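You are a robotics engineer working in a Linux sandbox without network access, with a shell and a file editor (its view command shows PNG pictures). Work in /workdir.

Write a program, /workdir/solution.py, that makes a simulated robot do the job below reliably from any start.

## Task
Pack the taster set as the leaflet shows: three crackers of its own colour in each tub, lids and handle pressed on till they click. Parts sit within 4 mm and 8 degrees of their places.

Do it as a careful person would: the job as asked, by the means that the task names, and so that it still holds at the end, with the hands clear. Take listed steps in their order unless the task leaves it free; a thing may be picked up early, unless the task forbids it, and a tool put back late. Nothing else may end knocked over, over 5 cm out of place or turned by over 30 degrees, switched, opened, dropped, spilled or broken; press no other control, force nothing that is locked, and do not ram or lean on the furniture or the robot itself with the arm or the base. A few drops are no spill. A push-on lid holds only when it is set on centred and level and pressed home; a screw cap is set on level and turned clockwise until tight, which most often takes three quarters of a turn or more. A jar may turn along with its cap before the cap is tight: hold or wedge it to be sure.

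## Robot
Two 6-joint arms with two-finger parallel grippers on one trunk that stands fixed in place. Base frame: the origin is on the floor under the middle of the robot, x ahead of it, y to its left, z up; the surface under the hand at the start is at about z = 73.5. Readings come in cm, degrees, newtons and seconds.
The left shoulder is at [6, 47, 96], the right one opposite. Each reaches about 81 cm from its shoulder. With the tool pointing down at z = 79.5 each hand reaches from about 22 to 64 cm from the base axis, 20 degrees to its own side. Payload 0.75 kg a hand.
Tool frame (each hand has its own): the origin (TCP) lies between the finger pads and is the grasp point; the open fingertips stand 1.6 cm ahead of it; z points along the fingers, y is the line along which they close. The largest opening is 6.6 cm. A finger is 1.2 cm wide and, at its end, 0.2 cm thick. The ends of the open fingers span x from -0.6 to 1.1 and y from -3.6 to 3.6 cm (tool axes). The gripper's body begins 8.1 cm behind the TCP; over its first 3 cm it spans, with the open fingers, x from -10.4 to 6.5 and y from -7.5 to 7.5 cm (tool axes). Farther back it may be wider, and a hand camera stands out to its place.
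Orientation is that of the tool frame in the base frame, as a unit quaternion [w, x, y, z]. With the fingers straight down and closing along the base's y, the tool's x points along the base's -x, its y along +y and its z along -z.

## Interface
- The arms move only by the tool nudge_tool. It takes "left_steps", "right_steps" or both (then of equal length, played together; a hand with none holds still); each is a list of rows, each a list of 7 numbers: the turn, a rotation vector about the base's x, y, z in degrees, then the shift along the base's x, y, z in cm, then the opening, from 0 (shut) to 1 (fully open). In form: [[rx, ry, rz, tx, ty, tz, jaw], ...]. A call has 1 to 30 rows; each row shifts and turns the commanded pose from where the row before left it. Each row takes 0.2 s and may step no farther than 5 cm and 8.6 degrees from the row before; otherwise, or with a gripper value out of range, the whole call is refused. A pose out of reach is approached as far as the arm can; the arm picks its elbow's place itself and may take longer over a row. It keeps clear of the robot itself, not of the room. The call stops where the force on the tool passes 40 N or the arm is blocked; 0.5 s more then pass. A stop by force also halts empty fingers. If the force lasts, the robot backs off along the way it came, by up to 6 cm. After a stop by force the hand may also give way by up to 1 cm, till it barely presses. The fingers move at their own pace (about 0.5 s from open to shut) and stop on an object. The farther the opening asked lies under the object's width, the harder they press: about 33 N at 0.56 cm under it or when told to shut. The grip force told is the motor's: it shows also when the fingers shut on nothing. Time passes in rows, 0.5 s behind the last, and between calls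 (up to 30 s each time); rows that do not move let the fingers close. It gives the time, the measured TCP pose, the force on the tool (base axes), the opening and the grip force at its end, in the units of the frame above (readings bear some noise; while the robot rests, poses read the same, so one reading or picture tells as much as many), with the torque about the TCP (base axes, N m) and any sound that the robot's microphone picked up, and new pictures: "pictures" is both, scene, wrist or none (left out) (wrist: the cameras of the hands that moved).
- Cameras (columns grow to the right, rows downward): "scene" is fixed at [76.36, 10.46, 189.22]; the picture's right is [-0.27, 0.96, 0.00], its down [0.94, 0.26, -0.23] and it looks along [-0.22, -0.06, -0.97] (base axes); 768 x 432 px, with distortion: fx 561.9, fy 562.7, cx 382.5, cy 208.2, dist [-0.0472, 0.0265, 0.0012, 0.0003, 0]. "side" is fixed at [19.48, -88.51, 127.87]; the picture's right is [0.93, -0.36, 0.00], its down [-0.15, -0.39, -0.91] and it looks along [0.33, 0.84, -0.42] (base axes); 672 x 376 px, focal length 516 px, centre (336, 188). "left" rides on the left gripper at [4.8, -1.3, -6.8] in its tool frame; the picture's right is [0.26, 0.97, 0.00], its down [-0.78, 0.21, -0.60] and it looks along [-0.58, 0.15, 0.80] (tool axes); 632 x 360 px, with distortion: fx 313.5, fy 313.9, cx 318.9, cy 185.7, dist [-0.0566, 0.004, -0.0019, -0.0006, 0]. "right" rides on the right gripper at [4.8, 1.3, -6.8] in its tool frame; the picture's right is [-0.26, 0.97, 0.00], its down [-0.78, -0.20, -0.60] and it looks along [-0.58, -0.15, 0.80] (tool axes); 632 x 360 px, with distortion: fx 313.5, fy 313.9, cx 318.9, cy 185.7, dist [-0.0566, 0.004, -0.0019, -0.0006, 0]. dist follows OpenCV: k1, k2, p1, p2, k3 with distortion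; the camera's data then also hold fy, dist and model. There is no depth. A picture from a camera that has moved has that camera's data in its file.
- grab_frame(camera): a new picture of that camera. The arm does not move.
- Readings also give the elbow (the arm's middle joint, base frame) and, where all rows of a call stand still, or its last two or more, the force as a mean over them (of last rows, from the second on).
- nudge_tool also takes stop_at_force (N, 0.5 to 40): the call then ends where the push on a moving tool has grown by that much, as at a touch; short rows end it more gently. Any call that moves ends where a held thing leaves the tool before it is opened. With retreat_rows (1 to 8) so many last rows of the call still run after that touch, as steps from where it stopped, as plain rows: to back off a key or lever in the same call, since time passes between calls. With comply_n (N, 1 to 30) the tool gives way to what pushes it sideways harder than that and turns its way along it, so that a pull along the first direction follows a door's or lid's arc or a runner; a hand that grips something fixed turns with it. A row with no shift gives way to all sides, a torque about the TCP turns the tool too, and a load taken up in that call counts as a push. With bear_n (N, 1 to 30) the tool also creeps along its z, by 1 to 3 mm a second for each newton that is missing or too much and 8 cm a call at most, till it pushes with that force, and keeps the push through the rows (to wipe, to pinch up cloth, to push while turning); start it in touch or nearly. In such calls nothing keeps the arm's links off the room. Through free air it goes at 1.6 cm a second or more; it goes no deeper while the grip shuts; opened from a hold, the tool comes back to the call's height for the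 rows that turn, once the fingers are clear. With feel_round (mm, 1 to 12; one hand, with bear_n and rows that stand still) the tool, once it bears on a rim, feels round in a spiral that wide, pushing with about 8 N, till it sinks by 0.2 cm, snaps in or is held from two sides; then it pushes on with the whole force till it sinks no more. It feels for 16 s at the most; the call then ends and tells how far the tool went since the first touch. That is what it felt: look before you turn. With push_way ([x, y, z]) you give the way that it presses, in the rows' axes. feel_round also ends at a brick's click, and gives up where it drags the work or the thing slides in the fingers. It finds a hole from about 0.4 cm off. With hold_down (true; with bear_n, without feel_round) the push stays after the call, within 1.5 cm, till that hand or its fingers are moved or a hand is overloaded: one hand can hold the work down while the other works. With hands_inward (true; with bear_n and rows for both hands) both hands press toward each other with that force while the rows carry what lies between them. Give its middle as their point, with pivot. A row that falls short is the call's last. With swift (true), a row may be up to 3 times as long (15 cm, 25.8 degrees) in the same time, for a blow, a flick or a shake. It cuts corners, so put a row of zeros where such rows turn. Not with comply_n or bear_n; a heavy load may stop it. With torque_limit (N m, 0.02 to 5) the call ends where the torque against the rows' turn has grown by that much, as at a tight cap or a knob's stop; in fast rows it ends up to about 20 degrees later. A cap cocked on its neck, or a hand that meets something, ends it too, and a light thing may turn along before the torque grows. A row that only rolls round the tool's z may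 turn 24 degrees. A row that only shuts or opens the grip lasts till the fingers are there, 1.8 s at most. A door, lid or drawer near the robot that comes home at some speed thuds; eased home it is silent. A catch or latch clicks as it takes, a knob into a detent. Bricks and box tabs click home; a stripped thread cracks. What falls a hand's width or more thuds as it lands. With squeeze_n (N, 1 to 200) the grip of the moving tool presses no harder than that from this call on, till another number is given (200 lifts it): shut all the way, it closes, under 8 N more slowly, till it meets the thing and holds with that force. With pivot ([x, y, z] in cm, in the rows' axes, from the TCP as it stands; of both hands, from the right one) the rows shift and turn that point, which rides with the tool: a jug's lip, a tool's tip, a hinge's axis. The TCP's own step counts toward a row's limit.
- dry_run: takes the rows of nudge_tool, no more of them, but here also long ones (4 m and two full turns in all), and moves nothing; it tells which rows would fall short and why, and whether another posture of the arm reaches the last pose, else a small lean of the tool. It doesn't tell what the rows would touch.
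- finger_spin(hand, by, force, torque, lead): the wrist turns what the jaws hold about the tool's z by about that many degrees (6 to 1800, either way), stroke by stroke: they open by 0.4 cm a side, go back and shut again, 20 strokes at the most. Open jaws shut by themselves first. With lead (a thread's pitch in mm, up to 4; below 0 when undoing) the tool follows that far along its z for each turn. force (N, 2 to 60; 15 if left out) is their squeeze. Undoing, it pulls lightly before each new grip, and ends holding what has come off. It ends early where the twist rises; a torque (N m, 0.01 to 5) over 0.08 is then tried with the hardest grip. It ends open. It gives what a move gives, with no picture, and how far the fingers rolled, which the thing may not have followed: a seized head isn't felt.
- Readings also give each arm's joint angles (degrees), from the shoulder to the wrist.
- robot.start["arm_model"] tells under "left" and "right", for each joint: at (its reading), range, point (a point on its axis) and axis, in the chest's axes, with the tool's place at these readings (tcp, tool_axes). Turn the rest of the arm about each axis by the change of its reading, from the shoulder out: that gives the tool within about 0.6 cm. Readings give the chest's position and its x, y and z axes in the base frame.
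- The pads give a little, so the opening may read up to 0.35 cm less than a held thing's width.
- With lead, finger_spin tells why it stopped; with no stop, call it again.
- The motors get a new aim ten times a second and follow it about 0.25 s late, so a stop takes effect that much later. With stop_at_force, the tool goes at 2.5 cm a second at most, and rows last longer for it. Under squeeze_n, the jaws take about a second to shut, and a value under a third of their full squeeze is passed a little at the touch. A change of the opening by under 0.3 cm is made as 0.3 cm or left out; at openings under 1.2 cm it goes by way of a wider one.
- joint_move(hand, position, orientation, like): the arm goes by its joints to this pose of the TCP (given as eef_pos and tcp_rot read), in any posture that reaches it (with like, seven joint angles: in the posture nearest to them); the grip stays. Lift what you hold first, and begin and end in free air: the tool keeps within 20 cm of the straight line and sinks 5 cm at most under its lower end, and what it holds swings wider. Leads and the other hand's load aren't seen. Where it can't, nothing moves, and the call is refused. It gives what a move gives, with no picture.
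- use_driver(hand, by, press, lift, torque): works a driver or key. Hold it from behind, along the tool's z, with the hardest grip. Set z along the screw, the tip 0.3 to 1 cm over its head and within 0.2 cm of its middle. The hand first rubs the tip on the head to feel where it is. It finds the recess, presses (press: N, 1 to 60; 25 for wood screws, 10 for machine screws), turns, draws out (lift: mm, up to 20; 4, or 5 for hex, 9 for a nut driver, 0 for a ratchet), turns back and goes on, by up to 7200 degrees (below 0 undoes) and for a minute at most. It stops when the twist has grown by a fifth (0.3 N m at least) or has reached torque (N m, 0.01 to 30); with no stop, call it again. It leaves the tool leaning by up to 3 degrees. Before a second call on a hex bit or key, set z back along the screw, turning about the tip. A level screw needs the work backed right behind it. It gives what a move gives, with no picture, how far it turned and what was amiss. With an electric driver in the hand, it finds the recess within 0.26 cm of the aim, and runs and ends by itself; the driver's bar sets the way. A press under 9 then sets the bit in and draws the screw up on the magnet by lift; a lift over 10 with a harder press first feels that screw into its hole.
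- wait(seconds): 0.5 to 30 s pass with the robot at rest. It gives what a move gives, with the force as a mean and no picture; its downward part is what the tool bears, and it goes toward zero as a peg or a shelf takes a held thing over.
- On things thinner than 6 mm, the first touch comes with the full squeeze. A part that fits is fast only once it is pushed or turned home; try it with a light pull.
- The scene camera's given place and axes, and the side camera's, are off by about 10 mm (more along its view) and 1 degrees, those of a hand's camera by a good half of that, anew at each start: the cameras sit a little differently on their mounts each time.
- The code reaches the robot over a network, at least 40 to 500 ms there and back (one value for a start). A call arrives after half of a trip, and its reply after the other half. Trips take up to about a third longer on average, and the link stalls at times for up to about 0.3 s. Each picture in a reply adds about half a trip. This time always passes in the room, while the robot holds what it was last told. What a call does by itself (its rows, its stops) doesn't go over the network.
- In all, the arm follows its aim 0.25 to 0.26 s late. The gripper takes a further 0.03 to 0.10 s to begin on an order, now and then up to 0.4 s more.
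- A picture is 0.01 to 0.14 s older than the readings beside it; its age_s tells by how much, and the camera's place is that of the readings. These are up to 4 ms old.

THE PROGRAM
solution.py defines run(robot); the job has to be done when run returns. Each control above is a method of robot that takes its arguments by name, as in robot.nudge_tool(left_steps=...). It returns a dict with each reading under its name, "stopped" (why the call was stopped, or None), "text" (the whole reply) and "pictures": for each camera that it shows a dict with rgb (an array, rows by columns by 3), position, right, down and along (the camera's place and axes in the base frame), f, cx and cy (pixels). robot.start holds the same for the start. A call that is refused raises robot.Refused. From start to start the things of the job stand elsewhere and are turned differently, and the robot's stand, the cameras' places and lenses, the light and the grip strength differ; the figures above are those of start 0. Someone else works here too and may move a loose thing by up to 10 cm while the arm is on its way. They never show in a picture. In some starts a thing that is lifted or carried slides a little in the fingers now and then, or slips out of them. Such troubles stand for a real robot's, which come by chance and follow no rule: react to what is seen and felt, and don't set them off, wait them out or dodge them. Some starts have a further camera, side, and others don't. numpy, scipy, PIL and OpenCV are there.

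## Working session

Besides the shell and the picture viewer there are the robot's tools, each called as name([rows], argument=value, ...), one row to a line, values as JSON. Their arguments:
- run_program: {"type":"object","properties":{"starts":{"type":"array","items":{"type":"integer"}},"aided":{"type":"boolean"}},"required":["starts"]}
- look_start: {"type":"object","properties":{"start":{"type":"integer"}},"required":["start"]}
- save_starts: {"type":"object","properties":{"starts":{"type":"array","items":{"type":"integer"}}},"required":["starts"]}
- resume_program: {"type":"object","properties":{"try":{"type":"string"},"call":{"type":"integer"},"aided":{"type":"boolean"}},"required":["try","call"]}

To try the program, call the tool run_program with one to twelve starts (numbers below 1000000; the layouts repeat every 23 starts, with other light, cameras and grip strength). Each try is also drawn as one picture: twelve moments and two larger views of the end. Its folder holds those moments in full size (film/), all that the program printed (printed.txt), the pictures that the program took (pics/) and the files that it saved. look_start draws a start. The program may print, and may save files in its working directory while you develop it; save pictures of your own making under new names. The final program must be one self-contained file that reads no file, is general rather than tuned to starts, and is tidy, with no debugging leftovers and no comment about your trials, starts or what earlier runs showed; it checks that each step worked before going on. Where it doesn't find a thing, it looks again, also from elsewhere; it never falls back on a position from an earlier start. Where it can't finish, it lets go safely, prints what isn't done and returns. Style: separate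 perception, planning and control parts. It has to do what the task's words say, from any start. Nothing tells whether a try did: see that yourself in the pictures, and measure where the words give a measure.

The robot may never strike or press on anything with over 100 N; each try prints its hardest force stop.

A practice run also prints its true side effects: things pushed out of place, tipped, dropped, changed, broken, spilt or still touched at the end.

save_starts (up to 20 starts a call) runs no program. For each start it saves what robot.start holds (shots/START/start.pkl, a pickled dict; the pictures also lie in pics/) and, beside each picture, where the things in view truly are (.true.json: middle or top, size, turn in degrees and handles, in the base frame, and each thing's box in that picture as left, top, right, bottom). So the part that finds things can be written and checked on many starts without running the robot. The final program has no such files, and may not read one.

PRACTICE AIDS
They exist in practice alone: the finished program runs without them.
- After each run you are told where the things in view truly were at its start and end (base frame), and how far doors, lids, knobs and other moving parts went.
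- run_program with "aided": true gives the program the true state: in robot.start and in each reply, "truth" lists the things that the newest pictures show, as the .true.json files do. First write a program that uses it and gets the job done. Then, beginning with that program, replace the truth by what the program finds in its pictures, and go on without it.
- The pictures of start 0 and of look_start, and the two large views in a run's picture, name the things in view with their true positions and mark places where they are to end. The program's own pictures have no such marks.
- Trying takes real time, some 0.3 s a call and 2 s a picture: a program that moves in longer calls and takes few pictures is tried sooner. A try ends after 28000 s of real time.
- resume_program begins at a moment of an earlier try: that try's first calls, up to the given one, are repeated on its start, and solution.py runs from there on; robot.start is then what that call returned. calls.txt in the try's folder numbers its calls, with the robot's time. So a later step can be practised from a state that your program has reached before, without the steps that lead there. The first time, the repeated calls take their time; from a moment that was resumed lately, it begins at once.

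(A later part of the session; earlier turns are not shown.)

View /workdir/v/a.png

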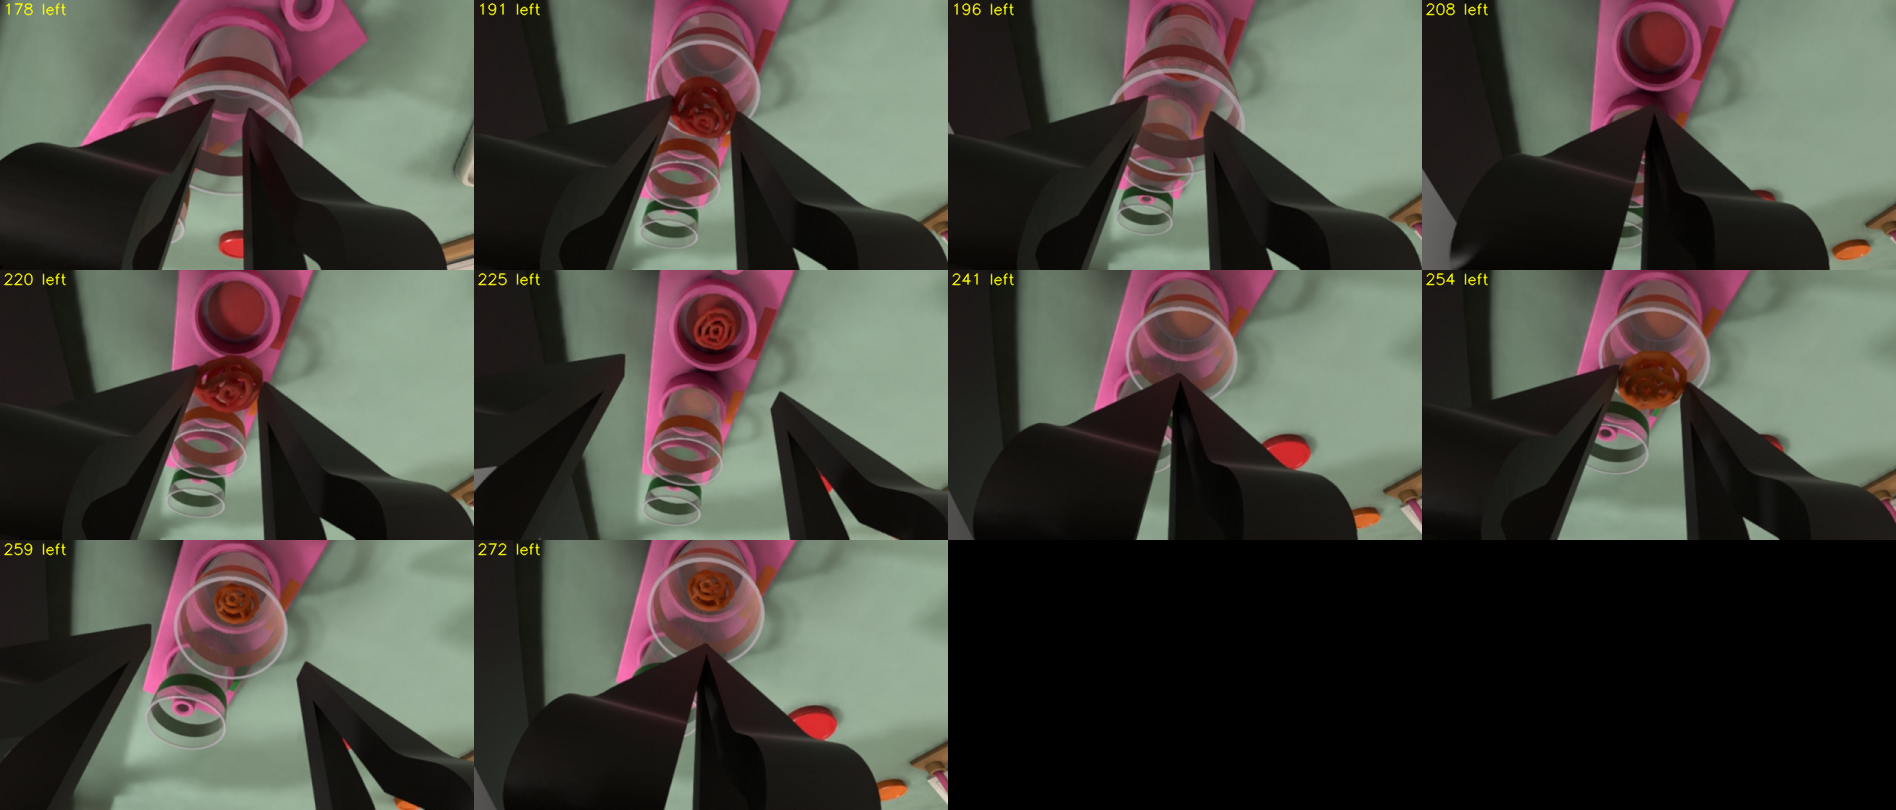

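```bash
cd /workdir && ls -la . src dev && cat src/10_geometry.py
```

```text
.:
total 100
drwxr-xr-x 10 agent agent  4096 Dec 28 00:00 .
drwxr-xr-x 22 root  root   4096 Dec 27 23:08 ..
drwxr-xr-x  2 agent agent  4096 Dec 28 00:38 __pycache__
drwxr-xr-x  2 agent agent  4096 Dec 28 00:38 dev
drwxr-xr-x  2 agent agent  4096 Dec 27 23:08 pics
drwxr-xr-x 16 agent agent  4096 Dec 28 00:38 runs
drwxr-xr-x 25 agent agent  4096 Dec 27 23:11 shots
-rw-r--r--  1 agent agent 59118 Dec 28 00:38 solution.py
drwxr-xr-x  2 agent agent  4096 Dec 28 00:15 src
drwxr-xr-x  3 agent agent  4096 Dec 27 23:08 start0
drwxr-xr-x  2 agent agent  4096 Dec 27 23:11 v

dev:
total 13692
drwxr-xr-x  2 agent agent    4096 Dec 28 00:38 .
drwxr-xr-x 10 agent agent    4096 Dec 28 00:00 ..
-rw-r--r--  1 agent agent    1871 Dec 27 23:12 base.py
-rw-r--r--  1 agent agent     383 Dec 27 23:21 car.json
-rw-r--r--  1 agent agent    2011 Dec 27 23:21 carba.py
-rw-r--r--  1 agent agent    5059 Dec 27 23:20 carfit.py
-rw-r--r--  1 agent agent    1516 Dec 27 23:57 col.py
-rw-r--r--  1 agent agent    1478 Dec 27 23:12 e1.py
-rw-r--r--  1 agent agent    1981 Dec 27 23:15 e2.py
-rw-r--r--  1 agent agent    1601 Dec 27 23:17 e3.py
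-rw-r--r--  1 agent agent    1080 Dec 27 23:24 e4.py
-rw-r--r--  1 agent agent     841 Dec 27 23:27 e5.py
-rw-r--r--  1 agent agent    2438 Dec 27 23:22 errfit.py
-rw-r--r--  1 agent agent    2465 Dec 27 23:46 fing.pkl
-rw-r--r--  1 agent agent    4028 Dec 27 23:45 fing.py
-rw-r--r--  1 agent agent    1473 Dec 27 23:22 fric.py
-rw-r--r--  1 agent agent 5678614 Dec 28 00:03 gba.pkl
-rw-r--r--  1 agent agent    4736 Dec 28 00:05 gba.py
-rw-r--r--  1 agent agent 7693803 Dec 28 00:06 gba2.pkl
-rw-r--r--  1 agent agent    3649 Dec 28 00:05 gba2.py
-rw-r--r--  1 agent agent    1561 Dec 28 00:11 gba3.py
-rw-r--r--  1 agent agent    3055 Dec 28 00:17 harness.py
-rw-r--r--  1 agent agent    1535 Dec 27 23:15 kin.py
-rw-r--r--  1 agent agent    1225 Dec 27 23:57 lg.py
-rw-r--r--  1 agent agent     773 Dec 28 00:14 m11.pkl
-rw-r--r--  1 agent agent     805 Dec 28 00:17 mk.py
-rw-r--r--  1 agent agent     868 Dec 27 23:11 mont.py
-rw-r--r--  1 agent agent    3786 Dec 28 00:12 pf.py
-rw-r--r--  1 agent agent  457275 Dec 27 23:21 poses.pkl
-rw-r--r--  1 agent agent     652 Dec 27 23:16 show.py
-rw-r--r--  1 agent agent     534 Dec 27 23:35 t1.py
-rw-r--r--  1 agent agent    1197 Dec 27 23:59 t2.py
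-rw-r--r--  1 agent agent    1508 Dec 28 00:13 t3.py
-rw-r--r--  1 agent agent    1594 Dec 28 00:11 t4.py
-rw-r--r--  1 agent agent    1403 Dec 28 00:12 t5.py
-rw-r--r--  1 agent agent    2059 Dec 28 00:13 t6.py
-rw-r--r--  1 agent agent    2759 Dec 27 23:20 vis.py
-rw-r--r--  1 agent agent    3137 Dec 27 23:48 x1.py
-rw-r--r--  1 agent agent    3635 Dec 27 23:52 x2.py
-rw-r--r--  1 agent agent    3454 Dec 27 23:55 x3.py
-rw-r--r--  1 agent agent    1009 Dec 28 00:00 x4.py
-rw-r--r--  1 agent agent    3394 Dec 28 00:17 x5.py
-rw-r--r--  1 agent agent    3877 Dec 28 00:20 x6.py
-rw-r--r--  1 agent agent    3702 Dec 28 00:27 x7.py
-rw-r--r--  1 agent agent    2845 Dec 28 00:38 x8.py
-rw-r--r--  1 agent agent    2160 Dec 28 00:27 xbase.py

src:
total 56
drwxr-xr-x  2 agent agent  4096 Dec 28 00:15 .
drwxr-xr-x 10 agent agent  4096 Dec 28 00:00 ..
-rw-r--r--  1 agent agent  6945 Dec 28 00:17 10_geometry.py
-rw-r--r--  1 agent agent 22021 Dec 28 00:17 20_perception.py
-rw-r--r--  1 agent agent  5442 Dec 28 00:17 30_planning.py
-rw-r--r--  1 agent agent  4765 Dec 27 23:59 40_control.py
"""Packs the taster set: tubs into the carrier, crackers into the tubs, then lids and handle.

Lengths are in cm and angles in radians unless a name says otherwise.  Poses are 4 x 4 matrices.
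The file has five parts: geometry, perception, planning, control and the job itself.
"""
import itertools

import cv2
import numpy as np
from scipy.spatial.transform import Rotation

# ======================================================================================
# Geometry: poses, the arms' kinematics and the sizes of the parts
# ======================================================================================

DEG = np.pi / 180
TABLE = 73.5
UP = np.array([0.0, 0.0, 1.0])
SIDES = ("left", "right")


def unit(v):
    v = np.asarray(v, float)
    return v / (np.linalg.norm(v, axis=-1, keepdims=True) + 1e-12)


def wrap(angle):
    return (angle + np.pi) % (2 * np.pi) - np.pi


def turn(vector):
    """Rotation matrix of a rotation vector."""
    return cv2.Rodrigues(np.asarray(vector, float))[0]


def turn_vector(matrix):
    return Rotation.from_matrix(matrix[:3, :3]).as_rotvec()


def about_y(angle):
    c, s = np.cos(angle), np.sin(angle)
    return np.array([[c, 0, s], [0, 1, 0], [-s, 0, c]])


def about_z(angle):
    c, s = np.cos(angle), np.sin(angle)
    return np.array([[c, -s, 0], [s, c, 0], [0, 0, 1]])


def pose(place=(0, 0, 0), axes=None):
    out = np.eye(4)
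    out[:3, 3] = place
    if axes is not None:
        out[:3, :3] = axes
    return out


def inverse(frame):
    return pose(-frame[:3, :3].T @ frame[:3, 3], frame[:3, :3].T)


def apply(frame, points):
    return np.asarray(points, float) @ frame[:3, :3].T + frame[:3, 3]


def shifted(frame, shift):
    return pose(frame[:3, 3] + shift, frame[:3, :3])


def raised(frame, height):
    return shifted(frame, UP * height)


def nudged(frame, step):
    """The frame shifted by step[:3] and turned about its origin by step[3:], in outer axes."""
    return pose(frame[:3, 3] + step[:3], turn(step[3:]) @ frame[:3, :3])


def difference(frame, other):
    """The step that takes `other` to `frame`."""
    return np.r_[frame[:3, 3] - other[:3, 3], turn_vector(frame[:3, :3] @ other[:3, :3].T)]


def heading(frame):
    return np.arctan2(frame[1, 0], frame[0, 0])


def tilt(frame):
    return np.arccos(np.clip(frame[2, 2], -1, 1))


def standing(x, y, yaw=0.0, z=TABLE):
    return pose((x, y, z), about_z(yaw))


def gap(a, b):
    """Distance between two frames as seen from above."""
    return np.linalg.norm(a[:2, 3] - b[:2, 3])


SHOULDER = {"left": np.array([6.0, 47.0, 96.0]), "right": np.array([6.0, -47.0, 96.0])}
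UPPER_ARM = np.array([5.955, 0.0, 30.0])
FOREARM = 30.0
WRIST_TO_TCP = 19.96
TOOL_DOWN = np.diag([-1.0, 1.0, -1.0])


def links(side, q):
    """Joint axes, a point on each, and the tool's pose, for six joint angles."""
    upper = about_z(q[0]) @ about_y(q[1])
    fore = upper @ about_y(q[2])
    rolled = fore @ about_z(q[3])
    hand = rolled @ about_y(q[4]) @ about_z(q[5])
    elbow = SHOULDER[side] + upper @ UPPER_ARM
    wrist = elbow + fore[:, 2] * FOREARM
    axes = np.array([UP, upper[:, 1], upper[:, 1], fore[:, 2], rolled[:, 1], hand[:, 2]])
    points = np.array([SHOULDER[side], SHOULDER[side], elbow, wrist, wrist, wrist])
    return axes, points, pose(wrist + hand[:, 2] * WRIST_TO_TCP, hand)


def forward(side, q):
    return links(side, q)[2]


def wrist_reach(side, tool):
    return np.linalg.norm(tool[:3, 3] - tool[:3, 2] * WRIST_TO_TCP - SHOULDER[side])


def joints_for(side, tool):
    """Joint angles (elbow up) for a tool pose; a pose too far away gives the stretched arm."""
    wrist = tool[:3, 3] - tool[:3, 2] * WRIST_TO_TCP - SHOULDER[side]
    upper, crook = np.linalg.norm(UPPER_ARM), np.arctan2(UPPER_ARM[0], UPPER_ARM[2])
    bend = np.arccos(np.clip((wrist @ wrist - upper ** 2 - FOREARM ** 2) / (2 * upper * FOREARM), -1, 1))
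    waist = np.arctan2(wrist[1], wrist[0])
    shoulder = (np.arctan2(np.hypot(*wrist[:2]), wrist[2]) - crook
                - np.arctan2(FOREARM * np.sin(bend), upper + FOREARM * np.cos(bend)))
    m = (about_z(waist) @ about_y(shoulder + bend + crook)).T @ tool[:3, :3]
    return np.array([waist, shoulder, bend + crook, np.arctan2(m[1, 2], m[0, 2]),
                     np.arccos(np.clip(m[2, 2], -1, 1)), np.arctan2(m[2, 1], -m[2, 0])])


def gravity_torques(side, q):
    """What the arm's own weight asks of each joint, in N m."""
    axes, points, tool = links(side, q)
    shoulder, elbow, wrist = points[1:4]
    masses = ((0.79, 0.3 * shoulder + 0.7 * elbow, 2), (0.32, 0.65 * elbow + 0.35 * wrist, 3),
              (0.41, 0.15 * elbow + 0.85 * wrist, 4), (0.11, wrist + tool[:3, 2] * 4.7, 5),
              (0.75, wrist + tool[:3, :3] @ [-1.5, 0, 10], 6))
    torques = np.zeros(6)
    for mass, centre, count in masses:
        lever = centre - points[:count]
        torques[:count] += 0.0981 * mass * (lever[:, 0] * axes[:count, 1] - lever[:, 1] * axes[:count, 0])
    return torques


class ArmModel:
    """Links an arm's readings to where its hand and camera really are."""

    def __init__(self, side):
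        self.side = side
        self.offsets = np.zeros(6)
        self.flex = np.zeros(6)
        self.mount = np.eye(4)

    def true_pose(self, q):
        return forward(self.side, q + self.offsets + self.flex * gravity_torques(self.side, q))

    def readings_for(self, tool):
        q = joints_for(self.side, tool) - self.offsets
        return q - self.flex * gravity_torques(self.side, q)


def read_joints(reply, side):
    """Joint angles from the tool's read pose, which is finer than the joint readings."""
    w, x, y, z = reply[side + "_tcp_rot"]
    return joints_for(side, pose(reply[side + "_eef_pos"], Rotation.from_quat([x, y, z, w]).as_matrix()))


COLOURS = ("green", "orange", "red")

# The carrier's frame lies on the table under its middle; x runs from the green socket to the red.
PLATE = (13.2, 4.16, 0.7)
SOCKET_X = {"green": -7.23, "orange": 0.0, "red": 7.23}
RING_OUTER, RING_INNER, RING_TOP = 2.896, 2.414, 2.4
DISC_RADIUS = 2.0
BOSS_X, BOSS_OUTER, BOSS_INNER, BOSS_TOP = 11.85, 1.034, 0.52, 2.44

# Tubs, lids and crackers have their frames in the middle of their undersides.
TUB_HEIGHT, TUB_RADIUS, TUB_FOOT = 7.17, 2.57, 2.15
TUB_RIM = (2.513, 7.08)
TUB_BAND = ((2.452, 4.86), (2.51, 6.02))
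LID_HEIGHT, LID_RADIUS = 1.15, 2.85
CRACKER_HEIGHT, CRACKER_RADIUS = 1.6, 1.5
TRAY_FLOOR = TABLE + 0.4

# The handle's frame lies midway between the ends of its legs, with x along the bar.
HANDLE_HEIGHT, HANDLE_RADIUS, HANDLE_BEND = 11.35, 0.458, 2.28
HANDLE_GRIP = (4.2, 0.555, 0.62)
STAND = (13.47, 2.42, 0.8)

# A finger in tool axes: its end, and how its edges run per cm toward the wrist.
TIP_Z, TIP_FRONT, TIP_BACK, TIP_THICKNESS = 1.7, 0.87, -0.11, 0.228
PAD_X = (TIP_FRONT + TIP_BACK) / 2
OUTER_EDGE = np.array([0.204, 0.427, -1.0])
INNER_EDGE = np.array([-0.362, 0.1, -1.0])
FULL_OPENING = 6.6
```

```bash
cd /workdir && cat src/20_perception.py
```

```text
# ======================================================================================
# Perception: pictures, edge fits, calibration and finding the parts
# ======================================================================================

HUES = {"green": (90, 150), "orange": (13, 30), "red": (-9, 12), "pink": (-50, -10)}
TINTS = {"green": (-0.6, 0.75, -0.15), "orange": (0.75, -0.05, -0.7), "red": (0.8, -0.5, -0.3),
         "pink": (0.65, -0.75, 0.1), "dark": (-0.58, -0.58, -0.58), "clear": (0.55, 0.3, 0.75)}


def sample(image, pixels):
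    """Bilinear samples of an image at an array of (column, row) pairs."""
    pixels = np.asarray(pixels, np.float32)
    grid = pixels.reshape(-1, pixels.shape[-2], 2)
    out = cv2.remap(image, grid[..., 0], grid[..., 1], cv2.INTER_LINEAR, borderMode=cv2.BORDER_REPLICATE)
    return out.reshape(pixels.shape[:-1] + image.shape[2:])


def told_camera(picture):
    """The camera's pose as the robot tells it."""
    u, _, vt = np.linalg.svd(np.array([picture["right"], picture["down"], picture["along"]], float).T)
    return pose(picture["position"], u @ vt)


class View:
    """A picture with its lens, the camera's pose and a map of what the robot itself hides."""

    def __init__(self, picture, frame):
        self.rgb = np.asarray(picture["rgb"], np.float32)
        self.height, self.width = self.rgb.shape[:2]
        self.focal = np.array([picture["f"], picture.get("fy", picture["f"])])
        self.centre = np.array([picture["cx"], picture["cy"]])
        self.lens = np.array(picture.get("dist", np.zeros(5)), float)
        self.frame = frame
        self.hue, self.saturation, self.value = cv2.split(
            cv2.cvtColor(cv2.GaussianBlur(self.rgb, (0, 0), 0.8) / 255, cv2.COLOR_RGB2HSV))
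        self.hue[self.hue > 240] -= 360
        self.hidden = np.zeros(self.value.shape, np.uint8)

    @property
    def eye(self):
        return self.frame[:3, 3]

    def pixels(self, local):
        """Where points given in the camera's own axes show in the picture."""
        depth = np.maximum(local[..., 2], 1e-2)
        x, y = local[..., 0] / depth, local[..., 1] / depth
        k1, k2, p1, p2, k3 = self.lens
        r2 = np.minimum(x * x + y * y, 3.0)
        gain = 1 + r2 * (k1 + r2 * (k2 + r2 * k3))
        return np.stack([x * gain + 2 * p1 * x * y + p2 * (r2 + 2 * x * x),
                         y * gain + p1 * (r2 + 2 * y * y) + 2 * p2 * x * y], -1) * self.focal + self.centre

    def project(self, points):
        return self.pixels((np.asarray(points) - self.eye) @ self.frame[:3, :3])

    def within(self, pixels, margin=0):
        return np.all((pixels > margin) & (pixels < [self.width - 1 - margin, self.height - 1 - margin]), -1)

    def clear(self, pixels):
        return self.within(pixels) & (sample(self.hidden, pixels) == 0)

    def coloured(self, colour, least=0.36):
        low, high = HUES[colour]
        return ((self.hue > low) & (self.hue < high) & (self.saturation > least)
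                & (self.value > 0.16)).astype(np.float32)

    def hide_robot(self):
        self.hidden[(self.value < 0.27) & (self.saturation * self.value < 0.08)] = 1


class WristView(View):
    """A hand camera's picture; its pose follows the arm's calibration."""

    def __init__(self, reply, model):
        super().__init__(reply["pictures"][model.side], None)
        self.model = model
        self.q = read_joints(reply, model.side)
        self.opening = reply[model.side + "_gripper_width"]
        self.refresh()
        self.hide_robot()
        for side in (-1, 1):
            tip = np.array([TIP_FRONT, self.opening / 2, TIP_Z])
            outer, back = tip + [0, TIP_THICKNESS, 0], tip + [TIP_BACK - TIP_FRONT, 0, 0]
            corners = np.array([outer + 6 * OUTER_EDGE, outer + 3 * OUTER_EDGE, outer, tip, back,
                                back + 3 * INNER_EDGE, back + 6.5 * INNER_EDGE]) * [1, side, 1]
            outline = self.project(apply(self.tool, corners))
            below = [[outline[-1, 0], 2000], [outline[0, 0] + side * 600, 2000], outline[0] + [side * 600, 0]]
            cv2.fillPoly(self.hidden, [np.round(np.vstack([outline, below])).astype(np.int32)], 1)
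        self.hidden = cv2.dilate(self.hidden, np.ones((5, 5), np.uint8))

    def refresh(self):
        self.tool = self.model.true_pose(self.q)
        self.frame = self.tool @ self.model.mount


# ---- Fitting a part's edges to pictures ----

class Edges:
    """Points along edges of a part, in its own frame.

    `tint` is the way the colour changes on crossing the edge toward `inside`; without it any
    change counts.  With `width` the points lie on a line of that width and tint instead.
    """

    def __init__(self, points, tangents, keep=slice(None), tint=None, inside=(0, 0, 0), width=0.0):
        self.points, self.tangents = points[keep], tangents[keep]
        self.inside = np.broadcast_to(np.asarray(inside, float), points.shape)[keep]
        self.tint, self.width = tint, width


def circle(radius, z, count, x=0.0):
    angle = (np.arange(count) + 0.5) * 2 * np.pi / count
    out = np.c_[np.cos(angle), np.sin(angle), np.zeros(count)]
    return radius * out + [x, 0, z], np.cross(UP, out)


def segment(start, end, count):
    start, end = np.asarray(start, float), np.asarray(end, float)
    return start + np.outer((np.arange(count) + 0.5) / count, end - start), np.tile(unit(end - start), (count, 1))


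def joined(pieces):
    return tuple(np.vstack(part) for part in zip(*pieces))


def faces_eye(points, tangents, eye):
    """Whether the upright wall under a counter-clockwise edge is turned toward the eye."""
    return np.sum((eye - points) * np.cross(tangents, UP), 1) > 0


def behind_wall(points, eye, x, inner, outer, low, high):
    """Whether an upright tube at (x, 0) lies between each point and the eye."""
    rays = eye - points
    along = (np.linspace(low, high, 12) - points[:, 2:]) / rays[:, 2:]
    radius = np.hypot(points[:, :1] + along * rays[:, :1] - x, points[:, 1:2] + along * rays[:, 1:2])
    ahead = along > 1e-3
    return (np.where(ahead, radius, np.inf).min(1) < outer) & (np.where(ahead, radius, -np.inf).max(1) > inner)


def find_edges(view, frame, edges, reach):
    """Looks across each edge point, `reach` pixels either way.

    Returns the points that were found, their pixels, the normals there and their weights, and the
    number of points that were open to view.
    """
    nothing = np.zeros((0, 3)), np.zeros((0, 2)), np.zeros((0, 2)), np.zeros(0), 0
    if not len(edges.points):
        return nothing
    world = apply(frame, edges.points)
    pixels = view.project(world)
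    tangent = unit(view.project(apply(frame, edges.points + 0.01 * edges.tangents)) - pixels)
    normal = tangent[:, ::-1] * [-1, 1]
    inward = view.project(apply(frame, edges.points + 0.02 * (edges.inside - edges.points))) - pixels
    normal *= np.where(np.sum(normal * inward, 1) < 0, -1, 1)[:, None]
    ends = pixels[:, None] + np.linspace(-1, 1, 5)[:, None] * normal[:, None] * min(reach, 6)
    seen = view.clear(ends).all(1)
    if not seen.any():
        return nothing
    points, pixels, tangent, normal = edges.points[seen], pixels[seen], tangent[seen], normal[seen]

    flank = 3
    if edges.width:
        flank += int(round(edges.width * view.focal[0] / np.linalg.norm(world.mean(0) - view.eye))) + 1
    offsets = np.arange(-2 * reach - flank, 2 * reach + flank + 1) / 2
    line = pixels[:, None] + offsets[:, None] * normal[:, None]
    profile = sum(sample(view.rgb, line + along * tangent[:, None]) for along in (-1, 0, 1)) / 3

    def at(shift):
        return profile[:, flank + shift:len(offsets) - flank + shift]

    if edges.width:
        middle = (at(-1) + at(0) + at(1)) / 3
        sides = np.stack([middle - at(-flank), middle - at(flank)]) @ TINTS[edges.tint]
        strength = 2 * sides.mean(0) + 2 * sides.min(0)
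    else:
        change = at(2) + at(1) - at(-1) - at(-2)
        strength = np.linalg.norm(change, axis=-1) if edges.tint is None else change @ TINTS[edges.tint]
    offsets = offsets[flank:-flank]
    peak = (strength[:, 1:-1] >= strength[:, :-2]) & (strength[:, 1:-1] >= strength[:, 2:])
    best = np.argmax(peak * strength[:, 1:-1] * np.exp(-0.4 * (offsets[1:-1] / reach) ** 2), 1)
    rows = np.arange(len(points))
    before, top, after = (strength[rows, best + k] for k in range(3))
    offset = offsets[best + 1] + 0.25 * np.clip((before - after) / np.minimum(before - 2 * top + after, -1e-6), -1, 1)
    found = peak[rows, best] & (top > 12)
    return (points[found], (pixels + offset[:, None] * normal)[found], normal[found],
            np.clip(top[found] / 50, 0, 1), len(points))


class Fit:
    """A fitted pose, what the edges alone tell of it, and how many edge points agree with it."""

    def __init__(self, frame, information, agreeing, open_to_view):
        self.frame, self.information, self.agreeing = frame, information, agreeing
        self.share = agreeing / max(open_to_view, 1)

    def good(self, points, share):
        return self.agreeing >= points and self.share >= share


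FREE = np.r_[[3.0] * 3, [0.2] * 3]
UPRIGHT = np.array([3.0, 3.0, 0.2, 1e-5, 1e-5, 0.2])


def fit_edges(views, guess, outline, spread, reaches=(8, 5, 3, 2)):
    """Moves a part from `guess` till its edges match the views.

    `outline(eye)` lists the edges seen from a point of the part's frame; `spread` says how far
    the guess may be off in each of the six ways.
    """
    frame, prior = guess, np.diag(1 / np.square(spread))
    for reach in reaches:
        marks = [(view, *find_edges(view, frame, edges, reach))
                 for view in views for edges in outline(apply(inverse(frame), view.eye))]
        open_to_view = sum(mark[-1] for mark in marks)
        marks = [mark for mark in marks if len(mark[1])]
        if not marks:
            return Fit(frame, np.zeros((6, 6)), 0, open_to_view)
        weight = np.concatenate([mark[4] for mark in marks])

        def misses(candidate):
            return np.concatenate([np.sum((view.project(apply(candidate, points)) - pixels) * normals, 1)
                                   for view, points, pixels, normals, _, _ in marks])

        miss = misses(frame)
        slope = np.stack([(misses(nudged(frame, step)) - miss) / 1e-4 for step in np.eye(6) * 1e-4], 1)
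        off, step = difference(frame, guess), np.zeros(6)
        for scale in np.geomspace(reach, max(reach / 5, 0.5), 8):
            robust = weight / (1 + ((miss + slope @ step) / scale) ** 2)
            information = (slope.T * robust) @ slope / max(reach / 2, 1.0) ** 2
            pull = (slope.T * robust) @ miss / max(reach / 2, 1.0) ** 2
            step = -np.linalg.solve(information + prior, pull + prior @ off)
        frame = nudged(frame, step)
    return Fit(frame, information, int(np.sum(np.abs(misses(frame)) < 1.2)), open_to_view)


def finger_edges(opening):
    pieces = []
    for side in (-1, 1):
        flip = np.array([1, side, 1])
        front = np.array([TIP_FRONT, opening / 2 + 0.015, TIP_Z])
        back, outer = front + [TIP_BACK - TIP_FRONT, 0, 0], front + [0, TIP_THICKNESS, 0]
        lines = ((outer + 0.15 * OUTER_EDGE, outer + 4 * OUTER_EDGE, 30),
                 (0.85 * front + 0.15 * back, 0.15 * front + 0.85 * back, 10),
                 (back + 0.15 * INNER_EDGE, back + 5 * INNER_EDGE, 30))
        pieces.append(Edges(*joined(segment(a * flip, b * flip, n) for a, b, n in lines), tint="dark",
                            inside=(0, side * (opening / 2 + 0.5), -0.5)))
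    return pieces


def carrier_edges(eye, filled=()):
    """The carrier's edges in sight of the eye, with tubs standing in the `filled` sockets."""
    length, width, top = PLATE
    corners = [(-length, -width), (length, -width), (length, width), (-length, width)]
    pieces = []
    for k in range(4):
        points, tangents = segment(corners[k] + (top,), corners[(k + 1) % 4] + (top,), (50, 16)[k % 2])
        patched = (k == 0) & (np.abs((points[:, 0] + 3.6) % 7.2 - 3.6) < 2.2) & (np.abs(points[:, 0]) < 10)
        keep = ~patched & ~faces_eye(points, tangents, eye)
        pieces.append((points[keep], tangents[keep]))
    rim = joined(pieces)
    pieces = []
    for colour, x in SOCKET_X.items():
        pieces += [circle(RING_OUTER, RING_TOP, 32, x), segment((x - 2, -3.18, top), (x + 2, -3.18, top), 10)]
        pieces += [segment((x + end, -3.2, top), (x + end, -4.1, top), 4) for end in (-2.01, 2.01)]
        if colour not in filled:
            pieces += [circle(RING_INNER, RING_TOP, 32, x), circle(DISC_RADIUS, top, 40, x)]
    for x in (-BOSS_X, BOSS_X):
        pieces += [circle(BOSS_OUTER, BOSS_TOP, 12, x), circle(BOSS_INNER, BOSS_TOP, 10, x)]

    def in_sight(points):
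        hidden = np.zeros(len(points), bool)
        for colour, x in SOCKET_X.items():
            hidden |= behind_wall(points, eye, x, RING_INNER - 0.1, RING_OUTER + 0.1, top, RING_TOP - 0.01)
            if colour in filled:
                hidden |= behind_wall(points, eye, x, 0, TUB_RADIUS + 0.2, RING_TOP, TUB_HEIGHT + 1.2)
        for x in (-BOSS_X, BOSS_X):
            hidden |= behind_wall(points, eye, x, 0, BOSS_OUTER + 0.1, top, BOSS_TOP - 0.01)
        return ~hidden

    details = joined(pieces)
    return [Edges(*rim, in_sight(rim[0]), "pink"), Edges(*details, in_sight(details[0]))]


def lid_edges(eye, colour):
    """The lid's outline: of each of its two rims, the part that lies beyond the other."""
    pieces = []
    for radius, z, way in ((LID_RADIUS - 0.035, LID_HEIGHT, 1), (LID_RADIUS, 0, -1)):
        points, tangents = circle(radius, z, 72)
        keep = faces_eye(points, tangents, eye) != (way * (eye[2] - z) > 0)
        pieces.append((points[keep], tangents[keep]))
    return [Edges(*joined(pieces), tint=colour, inside=(0, 0, LID_HEIGHT / 2))]


def tub_edges(eye, colour):
    """The bright rim and both edges of the band, which also shows through the wall."""
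    pieces = [Edges(*circle(*TUB_RIM, 72), tint="clear", width=0.12)]
    for (radius, z), way in zip(TUB_BAND, (1, -1)):
        points, tangents = circle(radius, z, 60)
        breadth = np.sum(unit(eye - points) * np.cross(tangents, UP), 1)
        pieces.append(Edges(points, tangents, np.abs(breadth) > 0.15, colour, points + way * UP))
    return pieces


def handle_edges(eye, sunk=0.0):
    """The handle's outline, without the lowest `sunk` cm of its legs."""
    length, half_width, half_height = HANDLE_GRIP
    angle = (np.arange(8) + 0.5) * np.pi / 16
    x, z = BOSS_X - HANDLE_BEND, HANDLE_HEIGHT - HANDLE_BEND
    pieces = []
    for end in (-1, 1):
        pieces += [segment((end * BOSS_X, 0, sunk + 0.5), (end * BOSS_X, 0, z), 24),
                   segment((end * x, 0, HANDLE_HEIGHT), (end * (length + 0.5), 0, HANDLE_HEIGHT), 12),
                   (np.c_[end * (x + HANDLE_BEND * np.cos(angle)), 0 * angle, z + HANDLE_BEND * np.sin(angle)],
                    np.c_[-end * np.sin(angle), 0 * angle, np.cos(angle)])]
    middle, tangents = joined(pieces)
    across = unit(np.cross(tangents, eye - middle)) * HANDLE_RADIUS
    pieces = [Edges(middle + way * across, tangents, tint="pink", inside=middle) for way in (-1, 1)]
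    middle, tangents = segment((0.4 - length, 0, HANDLE_HEIGHT), (length - 0.4, 0, HANDLE_HEIGHT), 20)
    corner = np.sign(np.cross(tangents, eye - middle)) * [0, half_width, half_height]
    return pieces + [Edges(middle + way * corner, tangents, tint="pink", inside=middle) for way in (-1, 1)]


def stand_edges(eye):
    length, width, top = STAND
    corners = [(-length, -width, top), (length, -width, top), (length, width, top), (-length, width, top)]
    points, tangents = joined(segment(corners[k], corners[(k + 1) % 4], (40, 10)[k % 2]) for k in range(4))
    points[faces_eye(points, tangents, eye), 2] = 0.16
    return [Edges(points, tangents, tint="orange", inside=(0, 0, top / 2))]


# ---- Calibration ----

def find_mount(reply, side):
    """The hand camera's pose in the tool's frame, from the outlines of the open fingers."""
    picture = reply["pictures"][side]
    told = inverse(forward(side, read_joints(reply, side))) @ told_camera(picture)
    view = View(picture, told)
    edges = finger_edges(reply[side + "_gripper_width"])
    dark = cv2.GaussianBlur((view.value < 0.28).astype(np.float32), (0, 0), 3)
    shifts = np.array(list(itertools.product(np.arange(-1.8, 1.81, 0.2), repeat=3)))
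    score = 0
    for finger in edges:
        inward = unit(np.cross(finger.tangents, finger.points - view.eye)) * 0.15
        inward *= np.sign(np.sum(inward * (finger.inside - finger.points), 1))[:, None]
        for way in (1, -1):
            score = score + way * sample(dark, view.project(finger.points + way * inward + shifts[:, None])).sum(1)
    view.frame = shifted(told, -shifts[np.argmax(score)])
    fit = fit_edges([view], np.eye(4), lambda eye: edges, np.r_[[0.6] * 3, [0.6 * DEG] * 3], (12, 8, 4, 2, 2))
    return inverse(fit.frame) @ view.frame if fit.good(70, 0.6) else None


class Calibration:
    """Learns the arms' joint offsets and flex from pictures of the carrier lying on the table."""

    OFFSET_SPREAD = np.array([1.0, 1.0, 1.0, 2.5, 2.5, 2.5]) * DEG
    FLEX_SPREAD = np.array([1e-3, 0.04, 0.08, 0.35, 0.3, 1e-3]) * DEG
    WOBBLE = np.r_[[0.03] * 3, [0.1 * DEG] * 3]

    def __init__(self, models):
        self.models = models
        self.places = []
        self.sightings = []

    def new_place(self, carrier):
        """Later sightings are of the carrier lying near this pose."""
        self.places.append(np.r_[carrier[:2, 3], heading(carrier)])

    @property
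    def carrier(self):
        return standing(*self.places[-1])

    def add(self, view, fit):
        covariance = np.linalg.inv(fit.information / 6 + np.diag(1 / FREE ** 2)) + np.diag(self.WOBBLE ** 2)
        self.sightings.append((view.model, view.q, inverse(view.frame) @ fit.frame, len(self.places) - 1,
                               np.linalg.cholesky(np.linalg.inv(covariance)).T))

    def solve(self):
        models = list(self.models.values())

        def misses(x):
            for model, values in zip(models, x[:24].reshape(2, 12)):
                model.offsets = values[:6] * self.OFFSET_SPREAD
                model.flex = values[6:] * self.FLEX_SPREAD
            places = [standing(*place) for place in x[24:].reshape(-1, 3)]
            return np.concatenate([x[:24]] + [
                weights @ difference(model.true_pose(q) @ model.mount @ seen, places[place])
                for model, q, seen, place, weights in self.sightings])

        x = np.concatenate([np.r_[model.offsets / self.OFFSET_SPREAD, model.flex / self.FLEX_SPREAD]
                            for model in models] + self.places)
        for _ in range(2):
            miss = misses(x)
            slope = np.stack([(misses(x + step) - miss) / 1e-5 for step in np.eye(len(x)) * 1e-5], 1)
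            weight = np.ones(len(miss))
            for _ in range(8):
                step = -np.linalg.solve((slope.T * weight) @ slope + 1e-6 * np.eye(len(x)), (slope.T * weight) @ miss)
                weight[24:] = 1 / np.hypot(1, (miss + slope @ step)[24:] / 2)
            x = x + step
        self.places = list(x[24:].reshape(-1, 3))
        return misses(x)[24:].reshape(-1, 6)


# ---- Searching the table ----

class TableMap:
    """A view laid flat onto a level plane, as a grid of cells."""

    def __init__(self, view, z, low, high, cell):
        self.cell = cell
        x, y = np.meshgrid(np.arange(low[0], high[0], cell), np.arange(low[1], high[1], cell), indexing="ij")
        self.points = np.stack([x, y, np.full(x.shape, z)], -1)
        self.pixels = view.project(self.points)
        self.seen = view.clear(self.pixels).astype(np.float32)

    def of(self, image):
        return sample(image, self.pixels) * self.seen

    def stencil(self, radius):
        """The x and y of a square of cells around zero."""
        steps = np.arange(-np.ceil(radius / self.cell), np.ceil(radius / self.cell) + 1) * self.cell
        return np.meshgrid(steps, steps, indexing="ij")


def matched(layer, stencil):
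    """The mean of a layer under a stencil, for every cell."""
    stencil = stencil.astype(np.float32)
    return cv2.filter2D(layer, -1, stencil / stencil.sum(), borderType=cv2.BORDER_CONSTANT)


WORK_AREA = (np.array([16.0, -62.0]), np.array([84.0, 62.0]))


def around(place, distance):
    return place[:2] - distance, place[:2] + distance


def search_carrier(view, area=WORK_AREA, headings=np.arange(0, 360, 5) * DEG):
    """The best match for the carrier in a view, and its score: 1 is a perfect match."""
    flat = TableMap(view, TABLE + 0.7, area[0] - 16, area[1] + 16, 0.4)
    pink = flat.of(view.coloured("pink", 0.28))
    pinkness = 2 * pink - flat.seen
    discs = {colour: flat.of(view.coloured(colour)) - 0.5 * pink for colour in COLOURS}
    x, y = flat.stencil(15.5)
    spot = {colour: matched(layer, np.hypot(*flat.stencil(1.6)) < 1.6) for colour, layer in discs.items()}
    inside = np.all((flat.points[..., :2] > area[0]) & (flat.points[..., :2] < area[1]), -1)
    best = (None, -1.0)
    for yaw in headings:
        along, across = x * np.cos(yaw) + y * np.sin(yaw), y * np.cos(yaw) - x * np.sin(yaw)
        beyond = np.maximum(np.abs(along) - PLATE[0], np.abs(across) - PLATE[1])
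        sockets = np.min([np.hypot(along - at, across) for at in SOCKET_X.values()], 0) < RING_INNER
        score = 0.5 * matched(pinkness, (beyond < 0) & ~sockets) - 0.25 * matched(pinkness, (beyond > 0.4) & (beyond < 2))
        for colour, at in SOCKET_X.items():
            cells = np.round(np.array([np.cos(yaw), np.sin(yaw)]) * at / flat.cell).astype(int)
            score += np.roll(spot[colour], -cells, (0, 1)) / 12
        cell = np.unravel_index(np.argmax(np.where(inside, score, -1)), score.shape)
        if score[cell] > best[1]:
            best = standing(*flat.points[cell][:2], yaw), float(score[cell])
    return best
```

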